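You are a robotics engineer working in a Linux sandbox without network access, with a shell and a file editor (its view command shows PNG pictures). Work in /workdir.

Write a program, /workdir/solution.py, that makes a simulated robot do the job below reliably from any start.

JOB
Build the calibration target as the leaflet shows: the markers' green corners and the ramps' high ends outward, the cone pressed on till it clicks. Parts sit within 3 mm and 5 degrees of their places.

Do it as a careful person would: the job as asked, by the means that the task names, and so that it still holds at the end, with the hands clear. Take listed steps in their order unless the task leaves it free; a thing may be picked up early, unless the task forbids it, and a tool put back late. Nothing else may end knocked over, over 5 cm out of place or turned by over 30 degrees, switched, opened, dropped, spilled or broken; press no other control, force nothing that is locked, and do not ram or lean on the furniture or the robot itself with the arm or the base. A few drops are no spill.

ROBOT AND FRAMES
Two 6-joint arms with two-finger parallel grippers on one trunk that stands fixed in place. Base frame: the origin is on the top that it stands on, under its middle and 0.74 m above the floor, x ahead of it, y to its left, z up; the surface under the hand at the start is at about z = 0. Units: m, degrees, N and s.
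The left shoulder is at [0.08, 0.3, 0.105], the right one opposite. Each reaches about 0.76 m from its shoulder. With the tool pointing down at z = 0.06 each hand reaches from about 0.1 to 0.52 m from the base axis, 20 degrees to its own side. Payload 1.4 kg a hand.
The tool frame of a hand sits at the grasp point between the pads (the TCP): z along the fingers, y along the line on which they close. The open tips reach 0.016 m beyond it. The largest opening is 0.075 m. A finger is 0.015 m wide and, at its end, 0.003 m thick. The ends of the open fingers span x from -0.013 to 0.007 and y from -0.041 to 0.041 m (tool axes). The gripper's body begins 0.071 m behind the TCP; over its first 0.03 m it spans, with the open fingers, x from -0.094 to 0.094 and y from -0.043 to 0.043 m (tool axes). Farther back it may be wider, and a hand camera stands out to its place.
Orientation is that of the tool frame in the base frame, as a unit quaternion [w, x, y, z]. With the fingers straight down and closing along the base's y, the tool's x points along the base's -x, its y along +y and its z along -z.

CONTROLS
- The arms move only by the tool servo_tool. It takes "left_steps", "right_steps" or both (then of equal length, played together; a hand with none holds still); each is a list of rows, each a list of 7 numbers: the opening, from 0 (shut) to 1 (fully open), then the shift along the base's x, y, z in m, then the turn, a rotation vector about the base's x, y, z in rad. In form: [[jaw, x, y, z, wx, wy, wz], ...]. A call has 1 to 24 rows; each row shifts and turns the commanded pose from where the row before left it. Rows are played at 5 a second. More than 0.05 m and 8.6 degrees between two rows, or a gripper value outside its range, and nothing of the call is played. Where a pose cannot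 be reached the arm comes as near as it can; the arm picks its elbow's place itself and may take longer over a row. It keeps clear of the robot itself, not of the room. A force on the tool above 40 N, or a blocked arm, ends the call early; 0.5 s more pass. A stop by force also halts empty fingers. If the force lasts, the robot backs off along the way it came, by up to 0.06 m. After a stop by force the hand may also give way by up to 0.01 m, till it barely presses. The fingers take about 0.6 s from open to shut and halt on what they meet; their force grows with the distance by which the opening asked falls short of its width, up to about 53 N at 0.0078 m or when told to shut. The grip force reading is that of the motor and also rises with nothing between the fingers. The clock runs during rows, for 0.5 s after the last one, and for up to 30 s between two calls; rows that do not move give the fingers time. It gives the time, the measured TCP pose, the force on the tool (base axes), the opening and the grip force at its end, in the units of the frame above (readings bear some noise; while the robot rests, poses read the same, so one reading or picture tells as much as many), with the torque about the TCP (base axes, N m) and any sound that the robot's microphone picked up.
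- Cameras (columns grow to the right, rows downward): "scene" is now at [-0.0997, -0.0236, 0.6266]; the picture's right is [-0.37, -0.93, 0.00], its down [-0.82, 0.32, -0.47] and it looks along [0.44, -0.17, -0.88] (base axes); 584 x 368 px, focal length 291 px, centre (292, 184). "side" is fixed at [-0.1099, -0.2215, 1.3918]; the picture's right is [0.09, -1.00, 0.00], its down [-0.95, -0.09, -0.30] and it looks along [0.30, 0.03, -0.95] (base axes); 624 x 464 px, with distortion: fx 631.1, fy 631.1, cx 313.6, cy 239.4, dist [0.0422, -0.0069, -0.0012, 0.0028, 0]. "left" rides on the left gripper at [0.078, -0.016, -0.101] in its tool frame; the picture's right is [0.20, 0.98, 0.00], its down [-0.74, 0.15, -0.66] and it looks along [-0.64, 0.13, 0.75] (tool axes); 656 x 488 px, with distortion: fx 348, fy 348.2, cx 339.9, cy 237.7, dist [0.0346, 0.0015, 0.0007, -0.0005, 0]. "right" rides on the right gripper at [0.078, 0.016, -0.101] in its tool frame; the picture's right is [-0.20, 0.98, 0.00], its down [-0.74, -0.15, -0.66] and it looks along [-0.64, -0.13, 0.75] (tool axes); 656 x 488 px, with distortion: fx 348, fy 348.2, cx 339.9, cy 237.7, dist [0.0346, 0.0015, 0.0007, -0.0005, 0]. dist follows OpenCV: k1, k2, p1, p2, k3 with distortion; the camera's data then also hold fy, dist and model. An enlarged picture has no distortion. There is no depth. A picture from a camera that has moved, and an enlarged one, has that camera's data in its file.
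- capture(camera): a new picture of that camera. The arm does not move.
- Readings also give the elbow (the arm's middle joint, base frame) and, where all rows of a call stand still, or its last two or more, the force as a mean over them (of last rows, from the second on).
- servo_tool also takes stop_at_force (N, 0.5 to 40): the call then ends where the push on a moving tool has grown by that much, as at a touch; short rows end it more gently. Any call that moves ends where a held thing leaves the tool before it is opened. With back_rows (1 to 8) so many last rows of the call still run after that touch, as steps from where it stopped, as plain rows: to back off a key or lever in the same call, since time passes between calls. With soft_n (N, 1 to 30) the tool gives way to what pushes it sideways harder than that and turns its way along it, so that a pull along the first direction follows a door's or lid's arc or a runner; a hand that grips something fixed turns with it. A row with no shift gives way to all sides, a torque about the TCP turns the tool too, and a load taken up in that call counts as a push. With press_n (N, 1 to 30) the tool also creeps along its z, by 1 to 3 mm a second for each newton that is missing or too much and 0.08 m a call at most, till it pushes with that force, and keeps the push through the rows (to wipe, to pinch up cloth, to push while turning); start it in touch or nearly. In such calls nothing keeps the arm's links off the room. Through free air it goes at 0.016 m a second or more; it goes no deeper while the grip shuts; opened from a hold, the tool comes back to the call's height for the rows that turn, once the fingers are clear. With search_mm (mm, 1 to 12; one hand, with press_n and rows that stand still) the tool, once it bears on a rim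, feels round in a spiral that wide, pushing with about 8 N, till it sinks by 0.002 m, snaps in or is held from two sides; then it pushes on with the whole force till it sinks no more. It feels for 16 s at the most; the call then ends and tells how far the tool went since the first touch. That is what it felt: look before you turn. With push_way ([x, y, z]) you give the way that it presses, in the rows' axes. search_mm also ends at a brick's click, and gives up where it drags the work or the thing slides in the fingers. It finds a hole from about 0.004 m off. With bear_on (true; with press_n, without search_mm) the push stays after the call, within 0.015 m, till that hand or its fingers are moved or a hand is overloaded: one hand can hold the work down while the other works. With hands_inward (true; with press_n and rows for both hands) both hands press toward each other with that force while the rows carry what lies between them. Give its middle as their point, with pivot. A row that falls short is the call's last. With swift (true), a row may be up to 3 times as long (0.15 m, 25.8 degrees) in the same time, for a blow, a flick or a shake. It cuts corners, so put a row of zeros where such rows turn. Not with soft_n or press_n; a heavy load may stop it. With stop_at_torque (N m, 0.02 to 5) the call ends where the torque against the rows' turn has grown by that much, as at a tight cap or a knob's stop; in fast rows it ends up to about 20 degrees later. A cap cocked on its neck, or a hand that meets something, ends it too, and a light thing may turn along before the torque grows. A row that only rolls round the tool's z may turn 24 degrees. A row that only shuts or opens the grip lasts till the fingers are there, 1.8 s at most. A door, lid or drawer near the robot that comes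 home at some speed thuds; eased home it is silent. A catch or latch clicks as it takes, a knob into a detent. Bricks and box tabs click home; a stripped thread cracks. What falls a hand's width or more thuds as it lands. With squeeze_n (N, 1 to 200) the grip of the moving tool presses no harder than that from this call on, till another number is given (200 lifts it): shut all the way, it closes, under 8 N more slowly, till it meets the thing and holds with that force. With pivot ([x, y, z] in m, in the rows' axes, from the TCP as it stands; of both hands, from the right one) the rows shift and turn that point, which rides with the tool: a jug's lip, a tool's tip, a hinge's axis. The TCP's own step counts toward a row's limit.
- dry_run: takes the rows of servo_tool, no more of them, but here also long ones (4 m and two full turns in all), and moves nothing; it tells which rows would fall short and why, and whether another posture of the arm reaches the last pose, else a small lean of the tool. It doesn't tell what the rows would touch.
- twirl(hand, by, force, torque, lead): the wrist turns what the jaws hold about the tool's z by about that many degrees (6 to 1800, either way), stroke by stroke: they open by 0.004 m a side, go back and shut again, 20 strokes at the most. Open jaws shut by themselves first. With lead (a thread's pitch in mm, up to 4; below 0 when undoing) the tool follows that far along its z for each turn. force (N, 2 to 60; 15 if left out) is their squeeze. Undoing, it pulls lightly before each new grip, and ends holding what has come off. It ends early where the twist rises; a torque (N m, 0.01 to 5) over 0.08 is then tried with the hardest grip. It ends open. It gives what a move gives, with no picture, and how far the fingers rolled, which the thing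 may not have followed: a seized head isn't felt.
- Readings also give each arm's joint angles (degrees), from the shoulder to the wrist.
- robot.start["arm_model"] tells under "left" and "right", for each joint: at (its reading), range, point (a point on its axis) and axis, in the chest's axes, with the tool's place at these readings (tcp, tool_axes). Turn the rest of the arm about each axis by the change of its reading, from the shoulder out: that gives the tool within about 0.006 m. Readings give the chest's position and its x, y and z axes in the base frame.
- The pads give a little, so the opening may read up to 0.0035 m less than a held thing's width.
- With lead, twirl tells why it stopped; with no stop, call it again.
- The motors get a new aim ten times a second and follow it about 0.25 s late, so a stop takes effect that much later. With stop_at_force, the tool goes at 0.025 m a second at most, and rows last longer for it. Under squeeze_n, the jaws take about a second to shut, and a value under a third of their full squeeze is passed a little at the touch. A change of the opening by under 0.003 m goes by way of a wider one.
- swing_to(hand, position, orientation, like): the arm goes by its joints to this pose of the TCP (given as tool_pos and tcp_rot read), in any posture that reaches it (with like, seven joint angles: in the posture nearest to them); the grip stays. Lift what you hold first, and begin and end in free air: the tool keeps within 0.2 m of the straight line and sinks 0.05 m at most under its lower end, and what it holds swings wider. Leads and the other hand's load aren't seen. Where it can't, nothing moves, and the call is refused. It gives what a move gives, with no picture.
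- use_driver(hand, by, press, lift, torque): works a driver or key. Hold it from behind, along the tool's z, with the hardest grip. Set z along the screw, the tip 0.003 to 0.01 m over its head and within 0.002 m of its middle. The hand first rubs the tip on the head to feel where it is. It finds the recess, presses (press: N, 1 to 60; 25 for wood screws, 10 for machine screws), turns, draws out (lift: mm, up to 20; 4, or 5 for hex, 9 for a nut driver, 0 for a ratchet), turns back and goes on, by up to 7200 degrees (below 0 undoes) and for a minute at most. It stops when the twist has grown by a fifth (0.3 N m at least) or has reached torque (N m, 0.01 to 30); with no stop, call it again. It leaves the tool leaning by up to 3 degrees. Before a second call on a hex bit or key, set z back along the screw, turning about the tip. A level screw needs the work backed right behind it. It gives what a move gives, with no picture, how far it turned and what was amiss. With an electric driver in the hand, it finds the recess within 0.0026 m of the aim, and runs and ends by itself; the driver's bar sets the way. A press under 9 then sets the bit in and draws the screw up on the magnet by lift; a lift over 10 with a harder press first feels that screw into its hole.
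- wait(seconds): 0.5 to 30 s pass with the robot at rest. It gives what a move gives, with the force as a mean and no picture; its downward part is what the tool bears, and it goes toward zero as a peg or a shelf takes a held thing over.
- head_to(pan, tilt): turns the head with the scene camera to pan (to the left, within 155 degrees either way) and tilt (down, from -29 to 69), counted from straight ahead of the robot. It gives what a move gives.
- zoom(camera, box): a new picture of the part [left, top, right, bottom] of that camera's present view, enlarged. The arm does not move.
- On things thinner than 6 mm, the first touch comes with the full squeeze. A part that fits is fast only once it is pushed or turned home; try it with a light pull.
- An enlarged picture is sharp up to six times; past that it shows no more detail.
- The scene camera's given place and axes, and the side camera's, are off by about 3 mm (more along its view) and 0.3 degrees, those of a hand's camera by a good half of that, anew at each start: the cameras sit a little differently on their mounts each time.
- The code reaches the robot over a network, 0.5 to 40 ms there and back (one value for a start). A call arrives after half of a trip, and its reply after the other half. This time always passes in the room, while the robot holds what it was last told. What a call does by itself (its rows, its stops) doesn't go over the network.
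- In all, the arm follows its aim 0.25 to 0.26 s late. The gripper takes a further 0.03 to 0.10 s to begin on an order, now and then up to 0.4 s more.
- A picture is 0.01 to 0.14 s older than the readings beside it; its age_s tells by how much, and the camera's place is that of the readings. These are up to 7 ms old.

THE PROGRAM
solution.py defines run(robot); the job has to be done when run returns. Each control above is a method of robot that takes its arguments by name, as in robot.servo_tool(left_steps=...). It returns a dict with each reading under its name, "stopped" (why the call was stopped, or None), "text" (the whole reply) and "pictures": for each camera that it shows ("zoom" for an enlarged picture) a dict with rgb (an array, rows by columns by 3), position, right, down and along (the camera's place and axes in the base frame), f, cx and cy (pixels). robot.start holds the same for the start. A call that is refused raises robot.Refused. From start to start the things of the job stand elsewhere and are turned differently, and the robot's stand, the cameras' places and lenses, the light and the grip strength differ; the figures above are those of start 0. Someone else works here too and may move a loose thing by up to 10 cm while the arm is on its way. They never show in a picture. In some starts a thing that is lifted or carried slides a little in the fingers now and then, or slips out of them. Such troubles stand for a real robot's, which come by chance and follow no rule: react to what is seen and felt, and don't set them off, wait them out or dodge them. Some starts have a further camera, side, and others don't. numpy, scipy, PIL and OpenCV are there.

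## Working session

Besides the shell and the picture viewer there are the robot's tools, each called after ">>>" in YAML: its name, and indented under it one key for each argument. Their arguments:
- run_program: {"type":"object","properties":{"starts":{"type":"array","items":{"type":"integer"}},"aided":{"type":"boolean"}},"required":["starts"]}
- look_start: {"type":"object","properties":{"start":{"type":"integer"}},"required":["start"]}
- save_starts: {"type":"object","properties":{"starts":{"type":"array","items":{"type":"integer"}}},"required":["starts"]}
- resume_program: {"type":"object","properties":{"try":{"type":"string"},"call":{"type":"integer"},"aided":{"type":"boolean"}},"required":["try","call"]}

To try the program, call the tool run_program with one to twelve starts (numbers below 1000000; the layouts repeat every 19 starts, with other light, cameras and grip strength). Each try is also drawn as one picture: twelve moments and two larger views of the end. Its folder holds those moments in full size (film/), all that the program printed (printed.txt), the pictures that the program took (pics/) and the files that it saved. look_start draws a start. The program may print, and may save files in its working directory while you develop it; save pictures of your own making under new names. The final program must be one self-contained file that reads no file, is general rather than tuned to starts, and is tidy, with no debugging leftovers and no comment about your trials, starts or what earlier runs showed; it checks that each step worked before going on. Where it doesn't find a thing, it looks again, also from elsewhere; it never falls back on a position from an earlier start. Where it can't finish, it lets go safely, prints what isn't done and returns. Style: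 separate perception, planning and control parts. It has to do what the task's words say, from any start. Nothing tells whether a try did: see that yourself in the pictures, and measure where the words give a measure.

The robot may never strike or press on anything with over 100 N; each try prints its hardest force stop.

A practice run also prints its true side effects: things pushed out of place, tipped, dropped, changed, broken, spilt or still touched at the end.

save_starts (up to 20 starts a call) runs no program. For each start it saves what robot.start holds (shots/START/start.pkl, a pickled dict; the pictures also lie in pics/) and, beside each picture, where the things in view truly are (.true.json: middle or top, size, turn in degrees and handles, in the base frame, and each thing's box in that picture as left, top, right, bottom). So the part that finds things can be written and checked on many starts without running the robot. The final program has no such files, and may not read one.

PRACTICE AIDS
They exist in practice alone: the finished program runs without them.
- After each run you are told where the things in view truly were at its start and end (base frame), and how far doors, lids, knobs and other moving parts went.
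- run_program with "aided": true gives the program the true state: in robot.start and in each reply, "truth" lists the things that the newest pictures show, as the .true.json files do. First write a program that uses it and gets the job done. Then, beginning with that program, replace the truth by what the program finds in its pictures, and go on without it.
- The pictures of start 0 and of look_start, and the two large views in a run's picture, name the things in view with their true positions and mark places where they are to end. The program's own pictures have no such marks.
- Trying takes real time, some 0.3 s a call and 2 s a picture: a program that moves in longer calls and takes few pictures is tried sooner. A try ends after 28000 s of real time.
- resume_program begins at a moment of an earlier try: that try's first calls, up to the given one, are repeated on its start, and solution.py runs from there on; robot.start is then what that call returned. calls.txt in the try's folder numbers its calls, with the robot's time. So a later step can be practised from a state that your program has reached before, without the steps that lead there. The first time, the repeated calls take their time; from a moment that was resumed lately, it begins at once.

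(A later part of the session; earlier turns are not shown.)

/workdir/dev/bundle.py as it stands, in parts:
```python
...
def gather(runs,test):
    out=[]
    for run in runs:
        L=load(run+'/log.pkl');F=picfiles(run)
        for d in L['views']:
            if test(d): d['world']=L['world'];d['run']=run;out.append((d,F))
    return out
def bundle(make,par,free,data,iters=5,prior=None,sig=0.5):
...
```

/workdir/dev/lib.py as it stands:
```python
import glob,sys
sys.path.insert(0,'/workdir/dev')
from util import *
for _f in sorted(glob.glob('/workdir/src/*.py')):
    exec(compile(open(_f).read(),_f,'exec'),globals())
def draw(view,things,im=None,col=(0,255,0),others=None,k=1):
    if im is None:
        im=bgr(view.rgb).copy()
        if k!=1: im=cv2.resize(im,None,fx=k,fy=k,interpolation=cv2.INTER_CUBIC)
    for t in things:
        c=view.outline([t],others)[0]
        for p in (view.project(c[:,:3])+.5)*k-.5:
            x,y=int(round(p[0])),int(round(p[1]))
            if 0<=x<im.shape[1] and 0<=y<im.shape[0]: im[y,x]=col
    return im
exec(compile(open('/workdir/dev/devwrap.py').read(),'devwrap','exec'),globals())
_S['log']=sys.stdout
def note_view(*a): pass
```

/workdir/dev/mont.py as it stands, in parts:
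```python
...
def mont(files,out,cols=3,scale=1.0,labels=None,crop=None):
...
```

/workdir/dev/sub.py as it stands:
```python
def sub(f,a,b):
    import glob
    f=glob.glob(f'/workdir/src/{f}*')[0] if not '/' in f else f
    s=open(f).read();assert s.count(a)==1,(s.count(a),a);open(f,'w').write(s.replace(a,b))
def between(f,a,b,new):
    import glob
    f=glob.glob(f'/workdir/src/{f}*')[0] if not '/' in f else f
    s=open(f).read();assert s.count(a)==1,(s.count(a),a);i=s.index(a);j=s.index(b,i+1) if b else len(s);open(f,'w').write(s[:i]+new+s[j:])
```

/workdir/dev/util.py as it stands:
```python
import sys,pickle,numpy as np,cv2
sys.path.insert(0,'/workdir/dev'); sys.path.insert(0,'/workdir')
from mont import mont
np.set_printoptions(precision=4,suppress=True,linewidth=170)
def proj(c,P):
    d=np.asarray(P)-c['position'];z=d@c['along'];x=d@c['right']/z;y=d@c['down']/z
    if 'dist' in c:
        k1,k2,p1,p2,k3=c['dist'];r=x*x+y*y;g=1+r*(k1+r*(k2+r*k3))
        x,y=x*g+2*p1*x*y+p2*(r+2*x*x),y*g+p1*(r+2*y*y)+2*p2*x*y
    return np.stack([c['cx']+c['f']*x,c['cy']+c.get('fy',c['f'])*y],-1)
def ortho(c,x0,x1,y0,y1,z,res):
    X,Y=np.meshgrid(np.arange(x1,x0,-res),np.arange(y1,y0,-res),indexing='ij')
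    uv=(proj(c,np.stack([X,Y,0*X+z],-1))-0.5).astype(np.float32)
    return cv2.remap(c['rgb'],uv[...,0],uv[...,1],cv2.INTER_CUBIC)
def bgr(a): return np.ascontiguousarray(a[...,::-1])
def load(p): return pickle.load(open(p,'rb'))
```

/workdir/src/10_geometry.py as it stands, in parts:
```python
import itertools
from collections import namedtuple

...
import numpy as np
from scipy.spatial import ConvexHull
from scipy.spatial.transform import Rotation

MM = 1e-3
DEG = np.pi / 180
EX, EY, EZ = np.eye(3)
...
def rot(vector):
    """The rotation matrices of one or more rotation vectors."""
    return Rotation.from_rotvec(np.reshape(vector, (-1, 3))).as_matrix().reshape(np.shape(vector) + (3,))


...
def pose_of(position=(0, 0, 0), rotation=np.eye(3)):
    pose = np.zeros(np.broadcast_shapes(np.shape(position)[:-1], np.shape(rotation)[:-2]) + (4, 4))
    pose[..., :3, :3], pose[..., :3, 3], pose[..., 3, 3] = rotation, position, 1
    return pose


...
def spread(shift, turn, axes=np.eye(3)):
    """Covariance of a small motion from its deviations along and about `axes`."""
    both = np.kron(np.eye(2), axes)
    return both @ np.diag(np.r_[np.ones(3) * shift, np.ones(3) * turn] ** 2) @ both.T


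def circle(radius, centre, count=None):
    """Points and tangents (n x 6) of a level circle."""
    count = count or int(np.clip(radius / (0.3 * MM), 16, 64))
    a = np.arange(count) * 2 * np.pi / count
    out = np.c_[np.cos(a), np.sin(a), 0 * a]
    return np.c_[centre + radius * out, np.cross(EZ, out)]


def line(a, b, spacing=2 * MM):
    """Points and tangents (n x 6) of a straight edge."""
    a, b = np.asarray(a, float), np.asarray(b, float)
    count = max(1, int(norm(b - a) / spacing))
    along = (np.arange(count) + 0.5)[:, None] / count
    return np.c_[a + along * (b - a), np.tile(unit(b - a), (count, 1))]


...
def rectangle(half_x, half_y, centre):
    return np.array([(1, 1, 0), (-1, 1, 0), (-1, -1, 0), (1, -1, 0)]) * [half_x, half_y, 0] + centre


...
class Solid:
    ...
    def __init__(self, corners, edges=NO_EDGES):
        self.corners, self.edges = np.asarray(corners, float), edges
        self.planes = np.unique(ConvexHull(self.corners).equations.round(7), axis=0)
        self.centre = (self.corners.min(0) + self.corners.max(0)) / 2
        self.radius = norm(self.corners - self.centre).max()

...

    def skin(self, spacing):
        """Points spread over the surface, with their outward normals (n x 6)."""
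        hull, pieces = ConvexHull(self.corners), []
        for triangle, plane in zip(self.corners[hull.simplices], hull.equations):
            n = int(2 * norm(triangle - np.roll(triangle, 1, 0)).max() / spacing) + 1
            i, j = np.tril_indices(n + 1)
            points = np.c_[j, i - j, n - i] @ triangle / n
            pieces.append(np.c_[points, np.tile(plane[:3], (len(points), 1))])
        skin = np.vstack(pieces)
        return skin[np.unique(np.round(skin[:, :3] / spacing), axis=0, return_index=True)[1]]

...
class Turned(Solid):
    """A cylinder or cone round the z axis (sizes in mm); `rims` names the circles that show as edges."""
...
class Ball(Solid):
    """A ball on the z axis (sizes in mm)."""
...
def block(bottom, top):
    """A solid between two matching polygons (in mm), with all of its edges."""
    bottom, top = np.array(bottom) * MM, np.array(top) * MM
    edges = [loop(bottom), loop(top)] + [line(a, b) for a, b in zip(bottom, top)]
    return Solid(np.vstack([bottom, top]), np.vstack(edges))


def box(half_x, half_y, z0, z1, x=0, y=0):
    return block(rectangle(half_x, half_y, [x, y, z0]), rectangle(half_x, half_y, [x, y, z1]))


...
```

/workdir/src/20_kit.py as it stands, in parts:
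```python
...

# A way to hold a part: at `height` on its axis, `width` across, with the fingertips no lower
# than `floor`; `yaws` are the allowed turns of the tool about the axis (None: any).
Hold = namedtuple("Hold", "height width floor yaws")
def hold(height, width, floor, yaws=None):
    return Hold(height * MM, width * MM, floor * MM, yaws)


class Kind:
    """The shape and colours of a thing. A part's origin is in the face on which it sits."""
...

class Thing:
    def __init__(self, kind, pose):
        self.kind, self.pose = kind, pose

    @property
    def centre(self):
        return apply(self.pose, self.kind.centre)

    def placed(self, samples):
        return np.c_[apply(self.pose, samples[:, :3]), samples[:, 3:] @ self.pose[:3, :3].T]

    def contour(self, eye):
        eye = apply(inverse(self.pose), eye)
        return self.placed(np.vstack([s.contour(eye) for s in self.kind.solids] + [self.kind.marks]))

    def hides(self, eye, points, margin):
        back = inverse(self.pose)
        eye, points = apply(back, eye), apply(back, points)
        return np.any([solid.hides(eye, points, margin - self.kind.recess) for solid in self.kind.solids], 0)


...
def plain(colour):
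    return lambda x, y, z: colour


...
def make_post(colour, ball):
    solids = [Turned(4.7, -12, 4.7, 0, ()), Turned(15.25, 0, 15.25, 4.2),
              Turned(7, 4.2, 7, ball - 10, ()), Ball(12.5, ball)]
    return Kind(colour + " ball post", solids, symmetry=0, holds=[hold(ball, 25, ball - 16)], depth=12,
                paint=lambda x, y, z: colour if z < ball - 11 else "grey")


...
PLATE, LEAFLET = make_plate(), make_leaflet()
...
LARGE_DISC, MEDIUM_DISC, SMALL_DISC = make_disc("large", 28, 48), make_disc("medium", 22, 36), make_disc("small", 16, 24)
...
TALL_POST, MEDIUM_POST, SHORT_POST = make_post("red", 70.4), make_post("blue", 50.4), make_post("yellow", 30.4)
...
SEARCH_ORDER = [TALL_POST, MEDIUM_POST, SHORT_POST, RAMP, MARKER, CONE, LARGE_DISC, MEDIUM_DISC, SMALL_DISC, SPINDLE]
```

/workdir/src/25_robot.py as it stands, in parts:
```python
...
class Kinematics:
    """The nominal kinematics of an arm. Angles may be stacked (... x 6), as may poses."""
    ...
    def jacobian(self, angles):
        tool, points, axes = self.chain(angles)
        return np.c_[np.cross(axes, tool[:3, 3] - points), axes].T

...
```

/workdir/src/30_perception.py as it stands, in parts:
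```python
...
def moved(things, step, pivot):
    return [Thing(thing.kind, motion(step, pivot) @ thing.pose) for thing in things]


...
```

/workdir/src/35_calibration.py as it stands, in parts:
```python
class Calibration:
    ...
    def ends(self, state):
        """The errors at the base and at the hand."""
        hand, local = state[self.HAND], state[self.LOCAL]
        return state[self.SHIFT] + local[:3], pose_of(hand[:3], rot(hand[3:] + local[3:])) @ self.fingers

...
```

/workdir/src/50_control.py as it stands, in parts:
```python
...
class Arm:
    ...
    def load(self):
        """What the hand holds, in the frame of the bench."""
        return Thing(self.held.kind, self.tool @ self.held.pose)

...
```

View /workdir/start0/pics/000_scene.png

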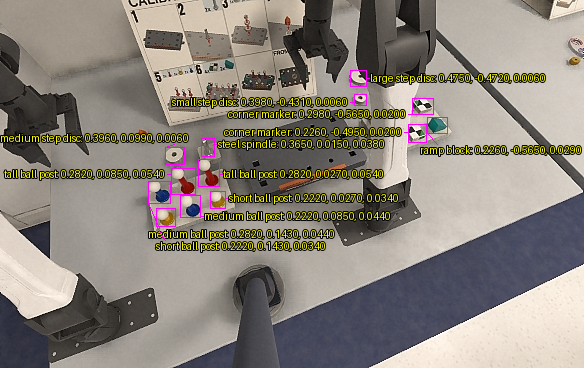

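```bash
cd /workdir && python3 - <<'E'
import sys;sys.path.insert(0,'dev')
from sub import *
between('20','def make_post','PLATE, LEAFLET =','''def make_post(colour, ball):
    solids = [Turned(4.7, -12, 4.7, 0.3, ()), Turned(15.45, 0.3, 15.45, 4.2),
              Turned(6.95, 4.2, 6.95, ball - 10, ()), Ball(12.44, ball)]
    return Kind(colour + " ball post", solids, symmetry=0, holds=[hold(ball, 25, ball - 16)], depth=12,
                paint=lambda x, y, z: colour if z < ball - 11 else "grey")


def make_disc(size, radius, depth):
    bore = circle(6.25 * MM, 11 * MM * EZ, 24)
    return Kind(size + " step disc", [Turned(radius, 0.4, radius, 11.6)], bore, plain("grey"),
                symmetry=0, holds=[hold(8, 2 * radius, 2)], depth=depth, recess=0.7)


def make_marker():
    """A corner marker; its green corner is at +x, +y."""
    def paint(x, y, z):
        return "green" if z > 0 and min(x, y) > 1 and x + y > 19 else "grey"
    c = 18.1
    print_lines = [(-c, 0, c, 0), (0, -c, 0, c), (c, c, 0, c), (c, c, c, 0), (-c, -c, 0, -c),
                   (-c, -c, -c, 0), (c, 0.7, 0.7, c)]
    marks = [line(np.r_[ends[:2], 14.1] * MM, np.r_[ends[2:], 14.1] * MM, MM) for ends in print_lines]
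    return Kind("corner marker", [box(19, 19, 0.4, 13.7), box(6.3, 6.3, -11, 0.4)], np.vstack(marks),
                paint, holds=[hold(9, 38, 2.5, (0, 90, 180, 270))], depth=11)


def make_ramp():
    """A ramp block; its high end is at +x."""
    foot = rectangle(18.83, 13.87, 0)
    slope = foot + np.where(foot[:, :1] > 0, 31.8, 10) * EZ
    return Kind("ramp block", [block(foot + 0.3 * EZ, slope), box(6.4, 6.4, -11, 0.3)], paint=plain("teal"),
                holds=[hold(12, 28, 3, (0, 180)), hold(7.5, 38, 2, (90, 270))], depth=11)


''')
between('20','SPINDLE = Kind','LARGE_DISC, MEDIUM_DISC, SMALL_DISC =','''SPINDLE = Kind("spindle", [Turned(4.7, -12, 4.7, 0.4, ()), Turned(11.9, 0.4, 11.9, 3.5),
                           Turned(6, 3.5, 6, 50.2, (1,)), Turned(6, 50.2, 4.2, 52.1, (1,))],
               paint=plain("grey"), symmetry=0, holds=[hold(36, 12, 18)], depth=12)
''')
E
sed -n '/PLAN cone/,/PLAN red/p' runs/008_start21/log.txt | cut -c1-190
```

```text
142 174s PLAN cone at row 0, column 0 right cost 4.36 from [0.4157 0.0983 -0.] tilt 25 q [47.36 47.84 61.68 46.24 84.29 -12.05] [22.19 -18.93 130.84 44.09 86.25 -7.77] real 267
142 174s path height 0.1235 detour 0
143 178s     move 324.80 err [-0.08 -0.67 0.36 0.08 -0.13 -0.13] dq [-0.02 -0.39 0.64 -0.41 0.09 0.08] +-+---
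144 178s   see post tray 2 step [-1.32 0.88 1.41 0.01 0.07 0.04] sd0 2.80 sd [1.58 1.68 1.59 0.30 0.29 0.28] e0.00 c0.00 s0.00
144 178s   see cone 1 step [-1.51 0.92 1.86 0.09 -0.00 0.01] sd0 5.00 sd [0.49 0.63 0.66 0.29 0.28 3.01] e0.81 c1.00 s1.00
145 180s     move 27.30 err [1.36 -0.93 2.02 0.18 -0.16 -0.07] dq [-0.18 -0.27 0.07 -0.04 -0.05 -0.10] +++-00
146 180s   see post tray 2 step [-1.11 -0.04 -0.36 0.07 0.00 -0.09] sd0 2.40 sd [0.70 0.68 1.03 0.28 0.28 0.26] e0.96 c1.00 s0.07
146 180s   see cone 1 step [1.00 -0.98 0.16 0.09 0.02 -0.03] sd0 2.50 sd [0.44 0.55 0.45 0.27 0.26 3.01] e0.76 c1.00 s1.00
147 182s     move 8.20 err [0.43 0.57 1.92 0.15 -0.20 0.07] dq [0.02 -0.14 -0.13 0.02 0.02 -0.06] +++-0+
147 182s grasp error [-0.41 -0.57 -1.95 -0.16 0.20 -0.07]
148 182s     move 2.10 err [-0.45 0.75 1.55 0.08 -0.13 0.15] dq [0.10 -0.13 -0.09 0.08 0.02 -0.06] 0++000
148 182s grasp error [0.46 -0.75 -1.55 -0.08 0.13 -0.15]
149 183s     move 1.80 err [-0.36 0.54 0.96 0.06 -0.07 0.06] dq [0.07 -0.09 -0.04 0.04 0.02 0.01] -++-00
149 183s grasp error [0.36 -0.54 -0.96 -0.06 0.07 -0.06]
150 185s closed 0.021 52.00 [0.32 -0.63 -1.26 -0.07 0.06 -0.03]
151 185s   see cone 1 step [-0.53 0.00 -0.69 0.01 0.05 -0.00] sd0 1.40 sd [0.25 0.08 0.36 0.33 1.24 0.47] e0.42 c1.00 s0.75
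152 186s     move 35.00 err [-0.40 -0.62 -5.13 -0.57 0.50 0.02] dq [-0.01 0.75 -0.34 0.35 0.00 -0.03] 0+-+00
152 186s path height 0.1195 detour 0
153 191s     move 327.60 err [0.12 -1.22 -3.26 -0.28 0.51 -0.23] dq [-0.23 0.48 0.29 -0.19 0.06 -0.03] -++-++
154 191s   see cone 1 step [0.88 0.63 -2.51 0.43 -5.75 -0.22] sd0 4.30 sd [0.24 0.10 0.35 0.57 0.67 1.41] e0.51 c1.00 s0.79
155 191s   see base plate 1 step [-0.08 0.81 -0.35 0.07 0.14 -0.03] sd0 2.40 sd [0.18 0.19 0.15 0.10 0.11 0.10] e0.87 c1.00 s0.41
155 191s align error [0.97 2.83 -11.09 -2.09 4.74 0.00]
156 193s     move 9.70 err [-0.04 -1.12 -1.57 -0.06 0.28 0.14] dq [-0.30 0.19 0.17 -0.06 -0.19 -0.40] ++-+++
157 193s   see cone 1 step [-0.16 0.26 -0.09 0.03 -0.09 -0.02] sd0 1.40 sd [0.21 0.08 0.32 0.28 0.64 0.48] e0.53 c1.00 s0.78
158 193s   see base plate 1 step [0.05 0.05 0.16 -0.01 0.01 0.02] sd0 1.10 sd [0.14 0.14 0.13 0.07 0.09 0.07] e0.87 c1.00 s0.43
158 193s align error [-0.12 0.78 -0.32 0.01 -0.11 -0.00]
159 194s     move 1.00 err [-0.02 -0.52 -0.10 0.13 0.11 -0.38] dq [-0.21 -0.01 0.03 0.02 -0.10 0.21] +--0+0
160 194s   see cone 1 step [0.08 0.03 -0.11 0.04 -0.08 -0.01] sd0 1.40 sd [0.21 0.08 0.32 0.28 0.66 0.48] e0.53 c1.00 s0.78
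161 194s   see base plate 1 step [-0.00 -0.08 -0.01 0.01 -0.00 -0.02] sd0 0.4 sd [0.12 0.12 0.11 0.06 0.08 0.06] e0.88 c1.00 s0.43
161 194s align error [-0.16 0.35 -0.88 -0.14 0.02 0.00]
162 196s     move 15.90 err [0.29 0.20 13.15 0.38 -1.10 -0.08] dq [0.08 -1.40 -1.78 2.00 0.12 0.13] +++-+0
162 196s insert error [-0.30 -0.22 -13.15 -0.38 1.09 0.00] [-0.5 -1.30 14.80]
163 197s press [-0.19 -0.18 -12.26 -0.52 1.43 0.00] [-1.70 -2.10 17.60]
164 198s press [-2.71 -1.25 -4.87 -0.71 1.86 0.00] [-1.90 -1.30 13.40]
165 199s press [-3.37 -1.53 -4.87 -0.75 1.96 0.00] [-3.60 -1.20 15.50]
166 199s press [-3.83 -1.95 -3.69 -0.94 2.38 0.00] [-3.20 -2.40 17.80]
167 200s press [-4.15 -2.09 -1.89 -0.99 2.50 0.00] [-4.60 -2.20 19.20]
168 201s REPLY {'heard': 'snap'}
168 201s press [-4.81 -2.40 -1.43 -1.22 3.01 0.00] [-5.70 -2.10 23.50]
169 202s press [-4.82 -2.54 -1.02 -1.25 3.03 0.00] [-6.10 -2.50 27.20]
170 202s press [-3.92 -2.17 0.38 -1.21 2.91 0.00] [-6.90 -3.50 29.70]
172 203s   see cone 1 step [-0.92 0.07 -0.14 0.47 2.31 -0.18] sd0 1.40 sd [0.23 0.08 0.32 0.32 1.11 0.48] e0.46 c1.00 s0.78
174 206s     move 35.00 err [0.23 0.09 0.73 0.09 -0.21 0.00] dq [0.00 -0.16 -0.00 -0.07 0.00 0.00] 0--+00
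174 206s costs [[1.37 0.96] [1.37 0.96]]
174 206s PLAN red ball post at row 1, column -1 right cost 1.37 from [0.288 0.0846 0.018] tilt 15 q [59.34 34.85 65.81 64.78 89.32 -1.06] [7.93 -0.58 110.71 55.81 87.63 -7.38] real 331
```

```bash
cd /workdir && rm -f view/*; python3 dev/ov.py runs/008_start21 view/a.png 3 0.9 144 146 151 154 161 172
```

```text
(no output)
```

View /workdir/view/a.png

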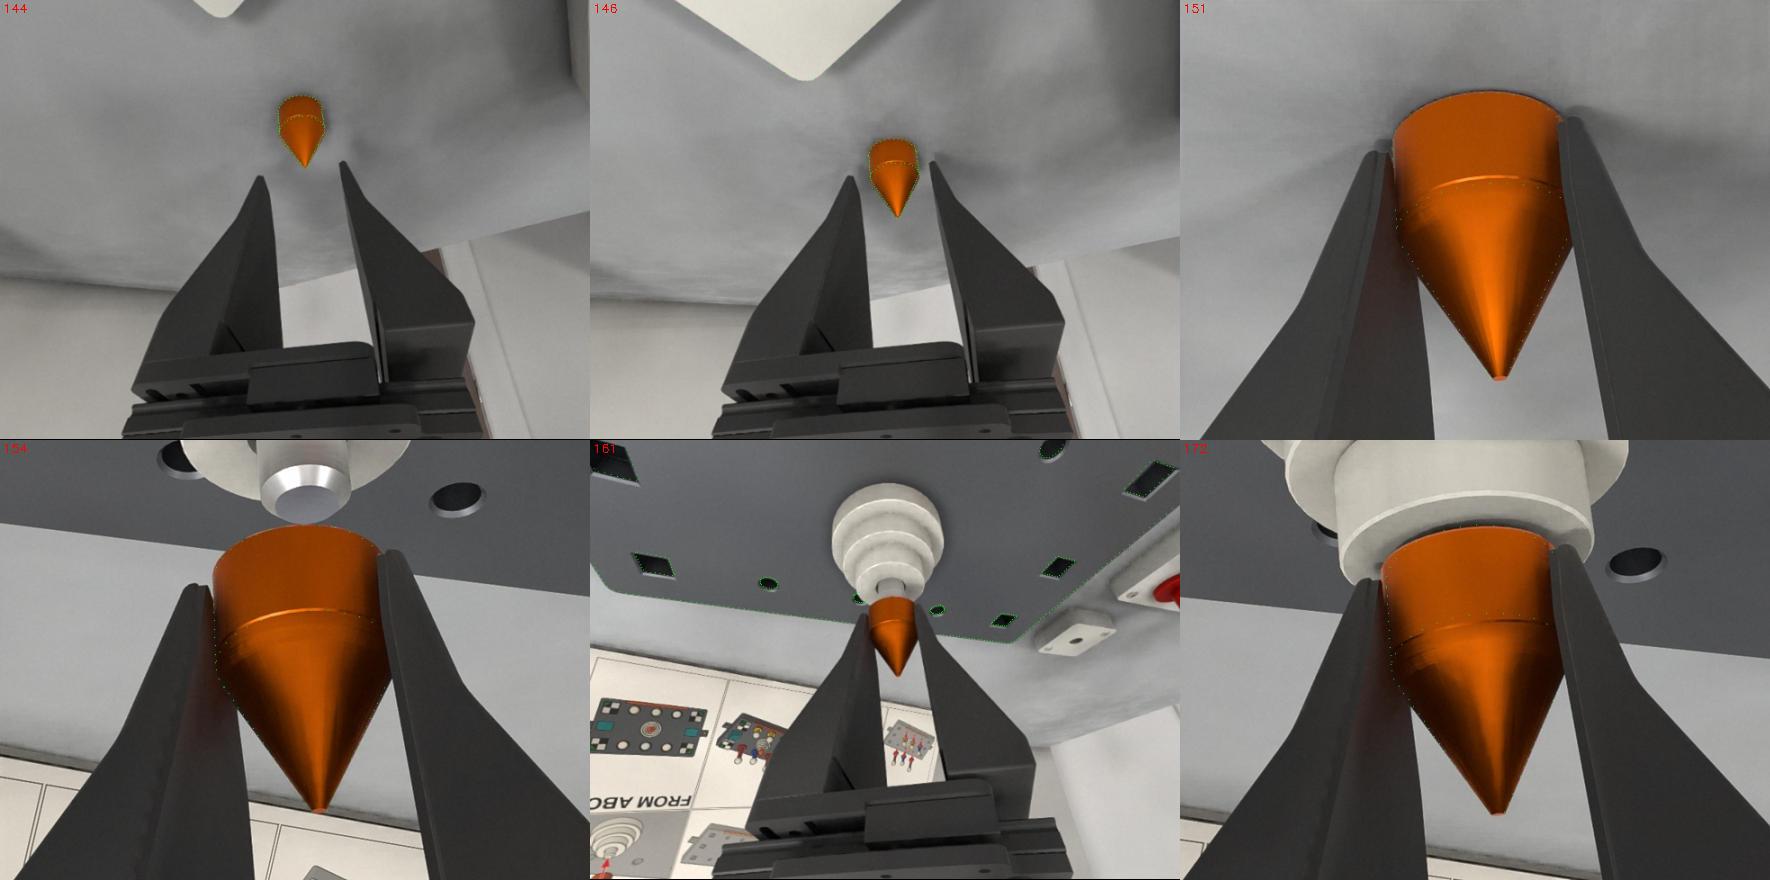

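```bash
cd /workdir && cat > dev/b_cone.py <<'E'
import sys;sys.path.insert(0,'dev')
from bundle import *
def cone(r,z0,h,h2,top,rt): return Kind('c',[Turned(r,z0,r,h2,(0,)),Turned(r,h2,rt,top,(1,))],circle(r*MM,h*MM*EZ,36),symmetry=0)
D=gather(sys.argv[1:],lambda d:d['things'][0][0]=='cone')
print([d['n'] for d,F in D])
for d,F in D:
    if d['n']==151: d['known']=d['things'][0][1]
    if d['n']==154: d['known']=d['things'][0][1]
D=[x for x in D if x[0]['n'] in (144,146,151,154)]
for h2 in (13,14,15):
    p,V=bundle(cone,dict(r=11,z0=.3,h=11.8,h2=h2,top=32,rt=.8),['r','h','h2','top','rt'],D,8,spread([1*MM,1*MM,.6*MM],.5*DEG),sig=0.6)
    p,V=bundle(lambda:cone(**p0),{},[],D,1,spread(3*MM,4*DEG)) if (p0:=p) else 0
ims=[draw(e[0],moved([Thing(cone(**p0),e[1])],e[3],e[1][:3,3]),others=e[2],k=1.4) for e in V[2:]]
mont(ims,'view/a.png',2,1,['a','b'])
E
python3 dev/b_cone.py runs/008_start21
```

```text
[144, 146, 151, 154, 157, 160, 172]
4 score 0.617 r=10.75 h=11.79 h2=13.52 top=31.71 rt=0.78
4 score 0.750 r=10.81 h=11.79 h2=13.73 top=31.64 rt=0.77
  mean step [-0.02  0.18  0.1   0.14  0.13 -0.  ] sd [0.27 0.26 0.63 0.1  0.05 0.  ] toward camera -0.09
4 score 0.779 
  mean step [ 0.15  0.5  -0.36 -0.45  0.8   0.  ] sd [0.44 0.46 1.13 0.83 0.78 0.  ] toward camera -0.44
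4 score 0.665 r=10.72 h=11.71 h2=13.94 top=31.64 rt=0.76
4 score 0.743 r=10.78 h=11.81 h2=13.89 top=31.70 rt=0.76
  mean step [-0.01  0.17  0.06  0.11  0.13 -0.  ] sd [0.25 0.25 0.6  0.08 0.04 0.  ] toward camera -0.09
4 score 0.775 
  mean step [ 0.14  0.46 -0.39 -0.5   0.83  0.  ] sd [0.44 0.47 1.09 0.78 0.76 0.  ] toward camera -0.4
4 score 0.483 r=10.67 h=11.69 h2=14.60 top=31.95 rt=0.75
4 score 0.744 r=10.75 h=11.41 h2=14.05 top=31.74 rt=0.76
  mean step [-0.02  0.12  0.    0.11  0.12 -0.  ] sd [0.24 0.25 0.58 0.08 0.03 0.  ] toward camera -0.06
4 score 0.761 
  mean step [ 0.13  0.41 -0.32 -0.05  0.48 -0.  ] sd [0.37 0.4  0.89 0.24 0.25 0.  ] toward camera -0.37
```

View /workdir/view/a.png

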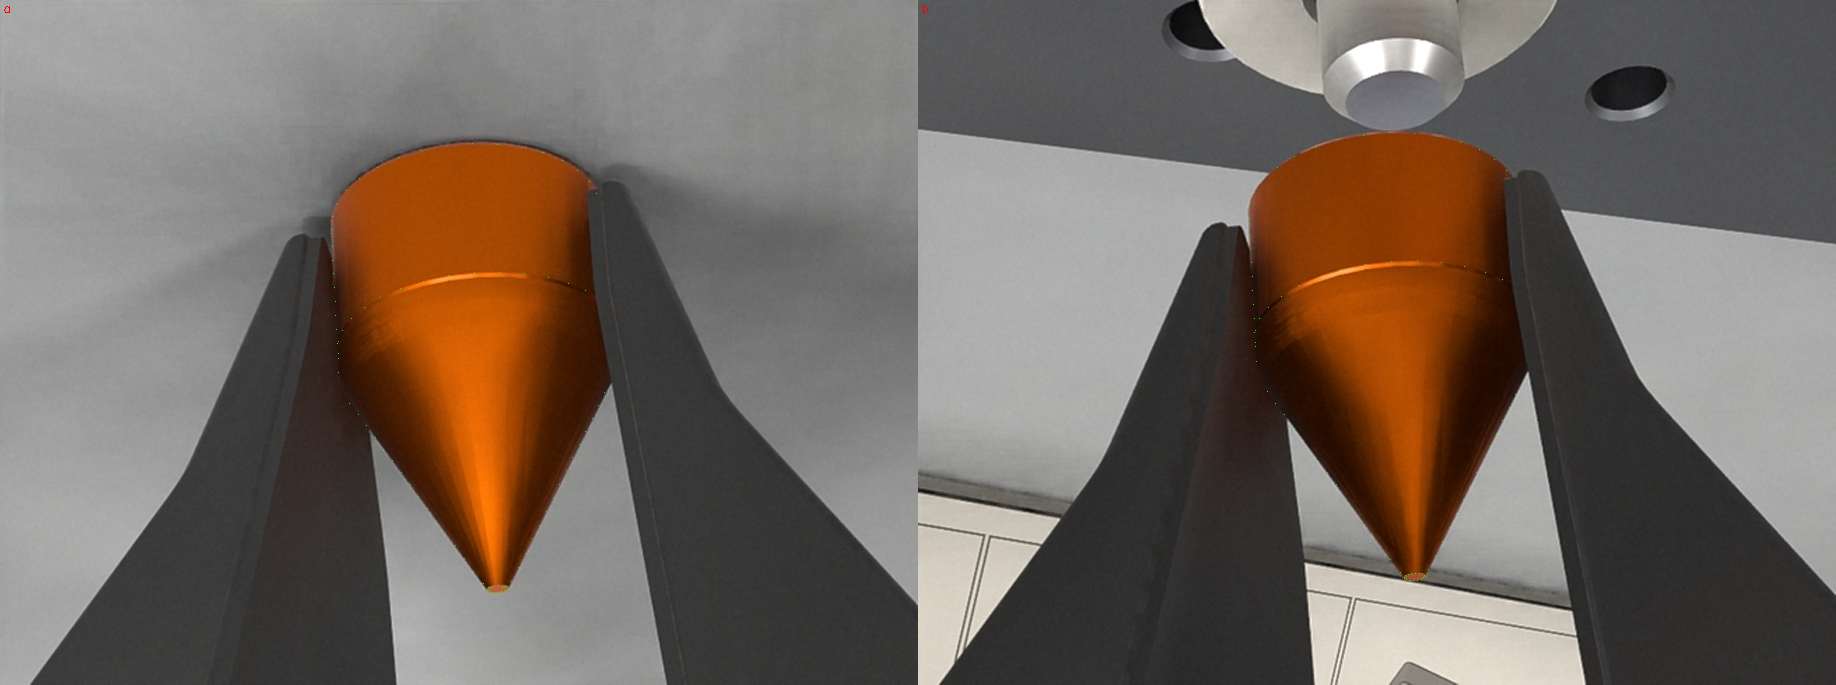

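```bash
cd /workdir && python3 - <<'E'
import sys;sys.path.insert(0,'dev')
from sub import *
between('20','CONE = Kind','TALL_POST, MEDIUM_POST, SHORT_POST =','''CONE = Kind("cone", [Turned(10.9, 0.3, 10.9, 14, (0,)), Turned(10.9, 14, 0.78, 32, (1,))],
            circle(10.9 * MM, 11.7 * MM * EZ), plain("orange"), symmetry=0, holds=[hold(8, 22, 2)], depth=12)
''')
E
cat dev/x_fric.py; python3 - <<'E'
import pickle
for r in ('006_start0','007_start0','004_start0'):
    L=pickle.load(open(f'/workdir/runs/{r}/log.pkl','rb'))
    print(r,type(L),list(L.keys()) if isinstance(L,dict) else (len(L),L[0].keys() if isinstance(L[0],dict) else type(L[0])))
    if isinstance(L,dict):
        for k,v in L.items():
            if isinstance(v,list) and v: print(' ',k,len(v),list(v[0].keys()) if isinstance(v[0],dict) else type(v[0]))
E
sed -n 160,172p runs/008_start21/calls.txt | cut -c1-250
```

```text
def _run(robot):
    rng=np.random.default_rng(1)
    a=Arm(robot,'right');a.slide_to(pose_around(a,0,0.3,0.17,15*DEG),25*MM);a.slide_to(pose_around(a,15*DEG,0.28,0.12,10*DEG),25*MM)
    k=a.kinematics;c0=c=k.solve(a.command);out=[];sg=np.ones(6)
    def go(d,n,tag):
        nonlocal c
        q0=a.motors
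        a.send(list(k.chain(np.linspace(c,c+d,n+1)[1:])[0]));c=c+d;qs=[a.motors];F=[a.reply['right_contact_force']+a.reply['right_torque']]
        for w in (0.5,2):
            a.read(robot.wait(seconds=w));qs.append(a.motors);F.append(a.reply['right_contact_force']+a.reply['right_torque'])
        out.append(dict(tag=tag,d=d,n=n,c=c,q0=q0,qs=np.array(qs),F=np.array(F)))
    u=np.array([1,0,1,-1,0,0.])*DEG
    for n,size,reps in ((1,0.2,10),(1,1.5,3),(6,1.5,3)):
        for s in (1,-1):
            for _ in range(reps): go(u*s*size,n,'a')
    u=np.array([0,1,0,0,1,1.])*DEG
    for n,size,reps in ((1,0.2,10),(1,1.5,3),(6,1.5,3)):
        for s in (-1,1):
            for _ in range(reps): go(u*s*size,n,'b')
    for i in range(60):
        sg=np.where(rng.random(6)<0.25,-sg,sg);sg=np.where(np.abs(c-c0)>3*DEG,-np.sign(c-c0),sg)
        go(sg*rng.choice([0,0.15,0.3,0.6,1,1.5,2.5],6)*DEG,int(rng.choice([1,3,6])),'r')
    _pickle.dump(out,open('fric.pkl','wb'))
006_start0 <class 'dict'> ['moves', 'fixes', 'world', 'views', 'start']
  moves 13 ['n', 'side', 'start', 'goal', 'd', 'lag', 'motors', 'bias', 'band']
  fixes 11 ['n', 'side', 'motors', 'angles', 'given', 'truth', 'width']
  views 13 ['n', 'pose', 'focal', 'middle', 'dist', 'things', 'others', 'pivot', 'cov', 'match']
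007_start0 <class 'dict'> ['moves', 'fixes', 'world', 'views', 'start']
  moves 2 ['n', 'side', 'start', 'goal', 'd', 'lag', 'motors', 'bias', 'band']
004_start0 <class 'list'> (102, dict_keys(['tag', 'cp', 'cR', 'cq', 'r', 'p', 'R', 'q', 'h', 'rt']))
160 194.1 s zoom
161 194.2 s capture
162 196.4 s servo_tool
163 197.2 s servo_tool
164 197.9 s servo_tool
165 198.6 s servo_tool
166 199.3 s servo_tool
167 200.1 s servo_tool
168 200.8 s servo_tool
169 201.5 s servo_tool
170 202.2 s servo_tool
171 203.0 s servo_tool
172 203.0 s zoom
```

```bash
cd /workdir && python3 - <<'E'
import sys;sys.path.insert(0,'dev')
from lib import *
O=load('runs/007_start0/fric.pkl');S=load('runs/007_start0/log.pkl')['start']
k=Kinematics(S['arm_model']['right'],S['chest position'])
lag=np.array([o['c']-o['qs'][-1] for o in O]);tau=np.array([-k.jacobian(o['qs'][-1]).T@o['F'][-1] for o in O])
for j in range(6):
    A=np.c_[lag[:,j],np.ones(len(lag))];x=np.linalg.lstsq(A,tau[:,j],rcond=None)[0];print(j,x,(tau[:,j]-A@x).std(),tau[:,j].std())
print(np.degrees(k.limits).T)
E
```

```text
0 [25.8043  0.1293] 0.16032646553156957 0.19059294721976955
1 [13.2822 -0.0832] 0.25464331697910586 0.2750025371961215
2 [55.3725  0.0606] 0.4308470577616497 0.5743777869522021
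3 [-2.6133 -0.0092] 0.3743075122820346 0.37459162049670436
4 [3.292  0.0086] 0.11942042296198803 0.12051094703998987
5 [5.7663 0.013 ] 0.04208497219846891 0.0552933320787368
[[-148.  -88.    2.  -88.    2. -118.]
 [ 173.  118.  175.   88.  178.  118.]]
```

```bash
cd /workdir && python3 - <<'E'
import sys;sys.path.insert(0,'dev')
from sub import *
# ---------------- geometry
sub('10','''        self.planes = np.unique(ConvexHull(self.corners).equations.round(7), axis=0)
''','''        self.hull = ConvexHull(self.corners)
        self.planes = np.unique(self.hull.equations.round(7), axis=0)
''')
sub('10','''        hull, pieces = ConvexHull(self.corners), []
        for triangle, plane in zip(self.corners[hull.simplices], hull.equations):
''','''        pieces = []
        for triangle, plane in zip(self.corners[self.hull.simplices], self.hull.equations):
''')
sub('10','''    def skin(self, spacing):
''','''    def balance(self):
        """The centre of the volume."""
        inside = self.corners.mean(0)
        triangles = self.corners[self.hull.simplices] - inside
        return inside + np.average(triangles.sum(1) / 4, 0, np.abs(np.linalg.det(triangles)))

    def skin(self, spacing):
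''')
# ---------------- kit
sub('20','''# A way to hold a part: at `height` on its axis, `width` across, with the fingertips no lower
# than `floor`; `yaws` are the allowed turns of the tool about the axis (None: any).''','''# A way to hold a part: at `height` on its axis, `width` across, with the fingertips no farther
# than `floor`; `yaws` are the allowed turns of the tool about the axis (None: any).''')
sub('20','''

class Thing:
    def __init__(self, kind, pose):
        self.kind, self.pose = kind, pose
''','''
    @functools.cached_property
    def rests(self):
        """The poses in which it lies still on a level surface, with its weight over the origin."""
        balance = np.average([s.balance() for s in self.solids], 0, [s.hull.volume for s in self.solids])

        def height(turns):
            return (turns[..., 2, :] @ (balance - self.corners).T).max(-1)

        rests = []
        for axis in (EY, EX) if self.symmetry else (EY,):
            turns = rot(np.arange(0, 360 if self.symmetry else 170, 0.5)[:, None] * DEG * axis)
            nudges = rot(np.vstack([np.arange(-12, 12.5, 0.5)[:, None] * axis, np.outer([-3, 3], np.cross(axis, EZ))]) * DEG)
            for turn in turns[height(turns) < height(nudges[:, None] @ turns).min(0) + 0.03 * MM]:
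                if all(turn[2] @ rest[2, :3] < 0.97 for rest in rests):
                    rests.append(pose_of(height(turn) * EZ - turn @ balance, turn))
        return rests


class Thing:
    def __init__(self, kind, pose):
        self.kind, self.pose = kind, pose
''')
sub('10','import itertools\n','import functools\nimport itertools\n')
sub('20','holds=[hold(9, 38, 2.5, (0, 90, 180, 270))], depth=11)','holds=[hold(9, 38, 2.5, (0, 90, 180, 270)), hold(5, 38, 11.5, (0, 90, 180, 270))], depth=11)')
sub('20','holds=[hold(12, 28, 3, (0, 180)), hold(7.5, 38, 2, (90, 270))], depth=11)','holds=[hold(12, 28, 3, (0, 180)), hold(7.5, 38, 2, (90, 270)), hold(7, 28, 16, (0, 180))], depth=11)')
E
python3 - <<'E'
import sys;sys.path.insert(0,'/workdir/dev')
from lib import *
for k in SEARCH_ORDER:
    print(k.name,[(r[2,:3].round(2).tolist()) for r in k.rests])
E
```

```text
red ball post [[-1.0, 0.0, -0.04]]
blue ball post [[0.0, 0.0, 1.0], [-1.0, 0.0, -0.06]]
yellow ball post [[0.0, 0.0, 1.0], [-0.99, 0.0, -0.11]]
ramp block [[0.0, 0.0, 1.0], [-0.68, 0.0, 0.74], [-1.0, 0.0, 0.0], [0.5, 0.0, -0.87], [0.68, 0.0, 0.74], [0.0, 1.0, 0.0], [0.0, -1.0, -0.0]]
corner marker [[0.0, 0.0, 1.0], [-0.67, 0.0, 0.74], [-1.0, 0.0, 0.0], [-0.0, 0.0, -1.0], [1.0, 0.0, -0.0], [0.67, 0.0, 0.74], [0.0, 0.67, 0.74], [0.0, 1.0, 0.0], [0.0, -1.0, -0.0], [0.0, -0.67, 0.74]]
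cone [[0.0, 0.0, 1.0], [-1.0, 0.0, 0.0], [-0.88, 0.0, -0.48]]
large step disc [[0.0, 0.0, 1.0]]
medium step disc [[0.0, 0.0, 1.0]]
small step disc [[0.0, 0.0, 1.0], [-1.0, 0.0, 0.0]]
spindle [[0.0, 0.0, 1.0], [-0.99, 0.0, -0.12]]
```

```bash
cd /workdir && python3 - <<'E'
import sys;sys.path.insert(0,'dev')
from sub import *
between('20','    @functools.cached_property','class Thing:','''    @functools.lru_cache(None)
    def rests(self, nudge):
        """The poses in which it lies on a level surface and stays when tipped by `nudge` degrees."""
        balance = np.average([s.balance() for s in self.solids], 0, [s.hull.volume for s in self.solids])

        def height(turns):
            return (turns[..., 2, :] @ (balance - self.corners).T).max(-1)

        rests = []
        for axis in (EY, EX) if self.symmetry else (EY,):
            turns = rot(np.arange(0, 360 if self.symmetry else 170, 0.5)[:, None] * DEG * axis)
            heights = height(turns)
            for turn in turns[heights <= minimum_filter1d(heights, 8 * nudge + 1, mode="wrap")]:
                if height(rot(np.outer([-3, 3], np.cross(axis, EZ)) * DEG) @ turn).min() > height(turn) - 0.05 * MM \\
                        and all(turn[2] @ rest[2, :3] < 0.97 for rest in rests):
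                    rests.append(pose_of(height(turn) * EZ - turn @ balance, turn))
        return rests


''')
sub('10','from scipy.spatial import ConvexHull\n','from scipy.ndimage import minimum_filter1d\nfrom scipy.spatial import ConvexHull\n')
E
python3 - <<'E'
import sys;sys.path.insert(0,'/workdir/dev')
from lib import *
for n in (1,12):
  for k in SEARCH_ORDER:
    print(k.name,[(r[2,:3].round(2).tolist()) for r in k.rests(n)])
E
```

```text
red ball post [[-1.0, 0.0, -0.04]]
blue ball post [[-1.0, 0.0, -0.07]]
yellow ball post [[-0.99, 0.0, -0.11]]
ramp block [[0.0, 0.0, 1.0], [-0.68, 0.0, 0.74], [-1.0, 0.0, 0.0], [0.5, 0.0, -0.87], [0.67, 0.0, 0.74], [0.0, 1.0, 0.0], [0.0, -1.0, -0.0]]
corner marker [[0.0, 0.0, 1.0], [-0.67, 0.0, 0.74], [-1.0, 0.0, 0.0], [-0.0, 0.0, -1.0], [1.0, 0.0, -0.0], [0.67, 0.0, 0.74], [0.0, 0.67, 0.74], [0.0, 1.0, 0.0], [0.0, -1.0, -0.0], [0.0, -0.67, 0.74]]
cone [[0.0, 0.0, 1.0], [-1.0, 0.0, 0.0], [-0.87, 0.0, -0.48]]
large step disc [[0.0, 0.0, 1.0], [-1.0, 0.0, 0.0]]
medium step disc [[0.0, 0.0, 1.0], [-1.0, 0.0, 0.0]]
small step disc [[0.0, 0.0, 1.0], [-1.0, 0.0, 0.0]]
spindle [[0.0, 0.0, 1.0], [-0.99, 0.0, -0.12]]
red ball post [[-1.0, 0.0, -0.04]]
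blue ball post [[-1.0, 0.0, -0.07]]
yellow ball post [[-0.99, 0.0, -0.11]]
ramp block [[-0.68, 0.0, 0.74], [-1.0, 0.0, 0.0], [0.5, 0.0, -0.87], [0.67, 0.0, 0.74], [0.0, 0.0, 1.0], [0.0, 1.0, 0.0], [0.0, -1.0, -0.0]]
corner marker [[0.0, 0.0, 1.0], [-0.67, 0.0, 0.74], [-1.0, 0.0, 0.0], [-0.0, 0.0, -1.0], [1.0, 0.0, -0.0], [0.67, 0.0, 0.74], [0.0, 0.67, 0.74], [0.0, 1.0, 0.0], [0.0, -1.0, -0.0], [0.0, -0.67, 0.74]]
cone [[0.0, 0.0, 1.0], [-1.0, 0.0, 0.0], [-0.87, 0.0, -0.48]]
large step disc [[0.0, 0.0, 1.0]]
medium step disc [[0.0, 0.0, 1.0], [-1.0, 0.0, 0.0]]
small step disc [[0.0, 0.0, 1.0], [-1.0, 0.0, 0.0]]
spindle [[-0.99, 0.0, -0.12]]
```

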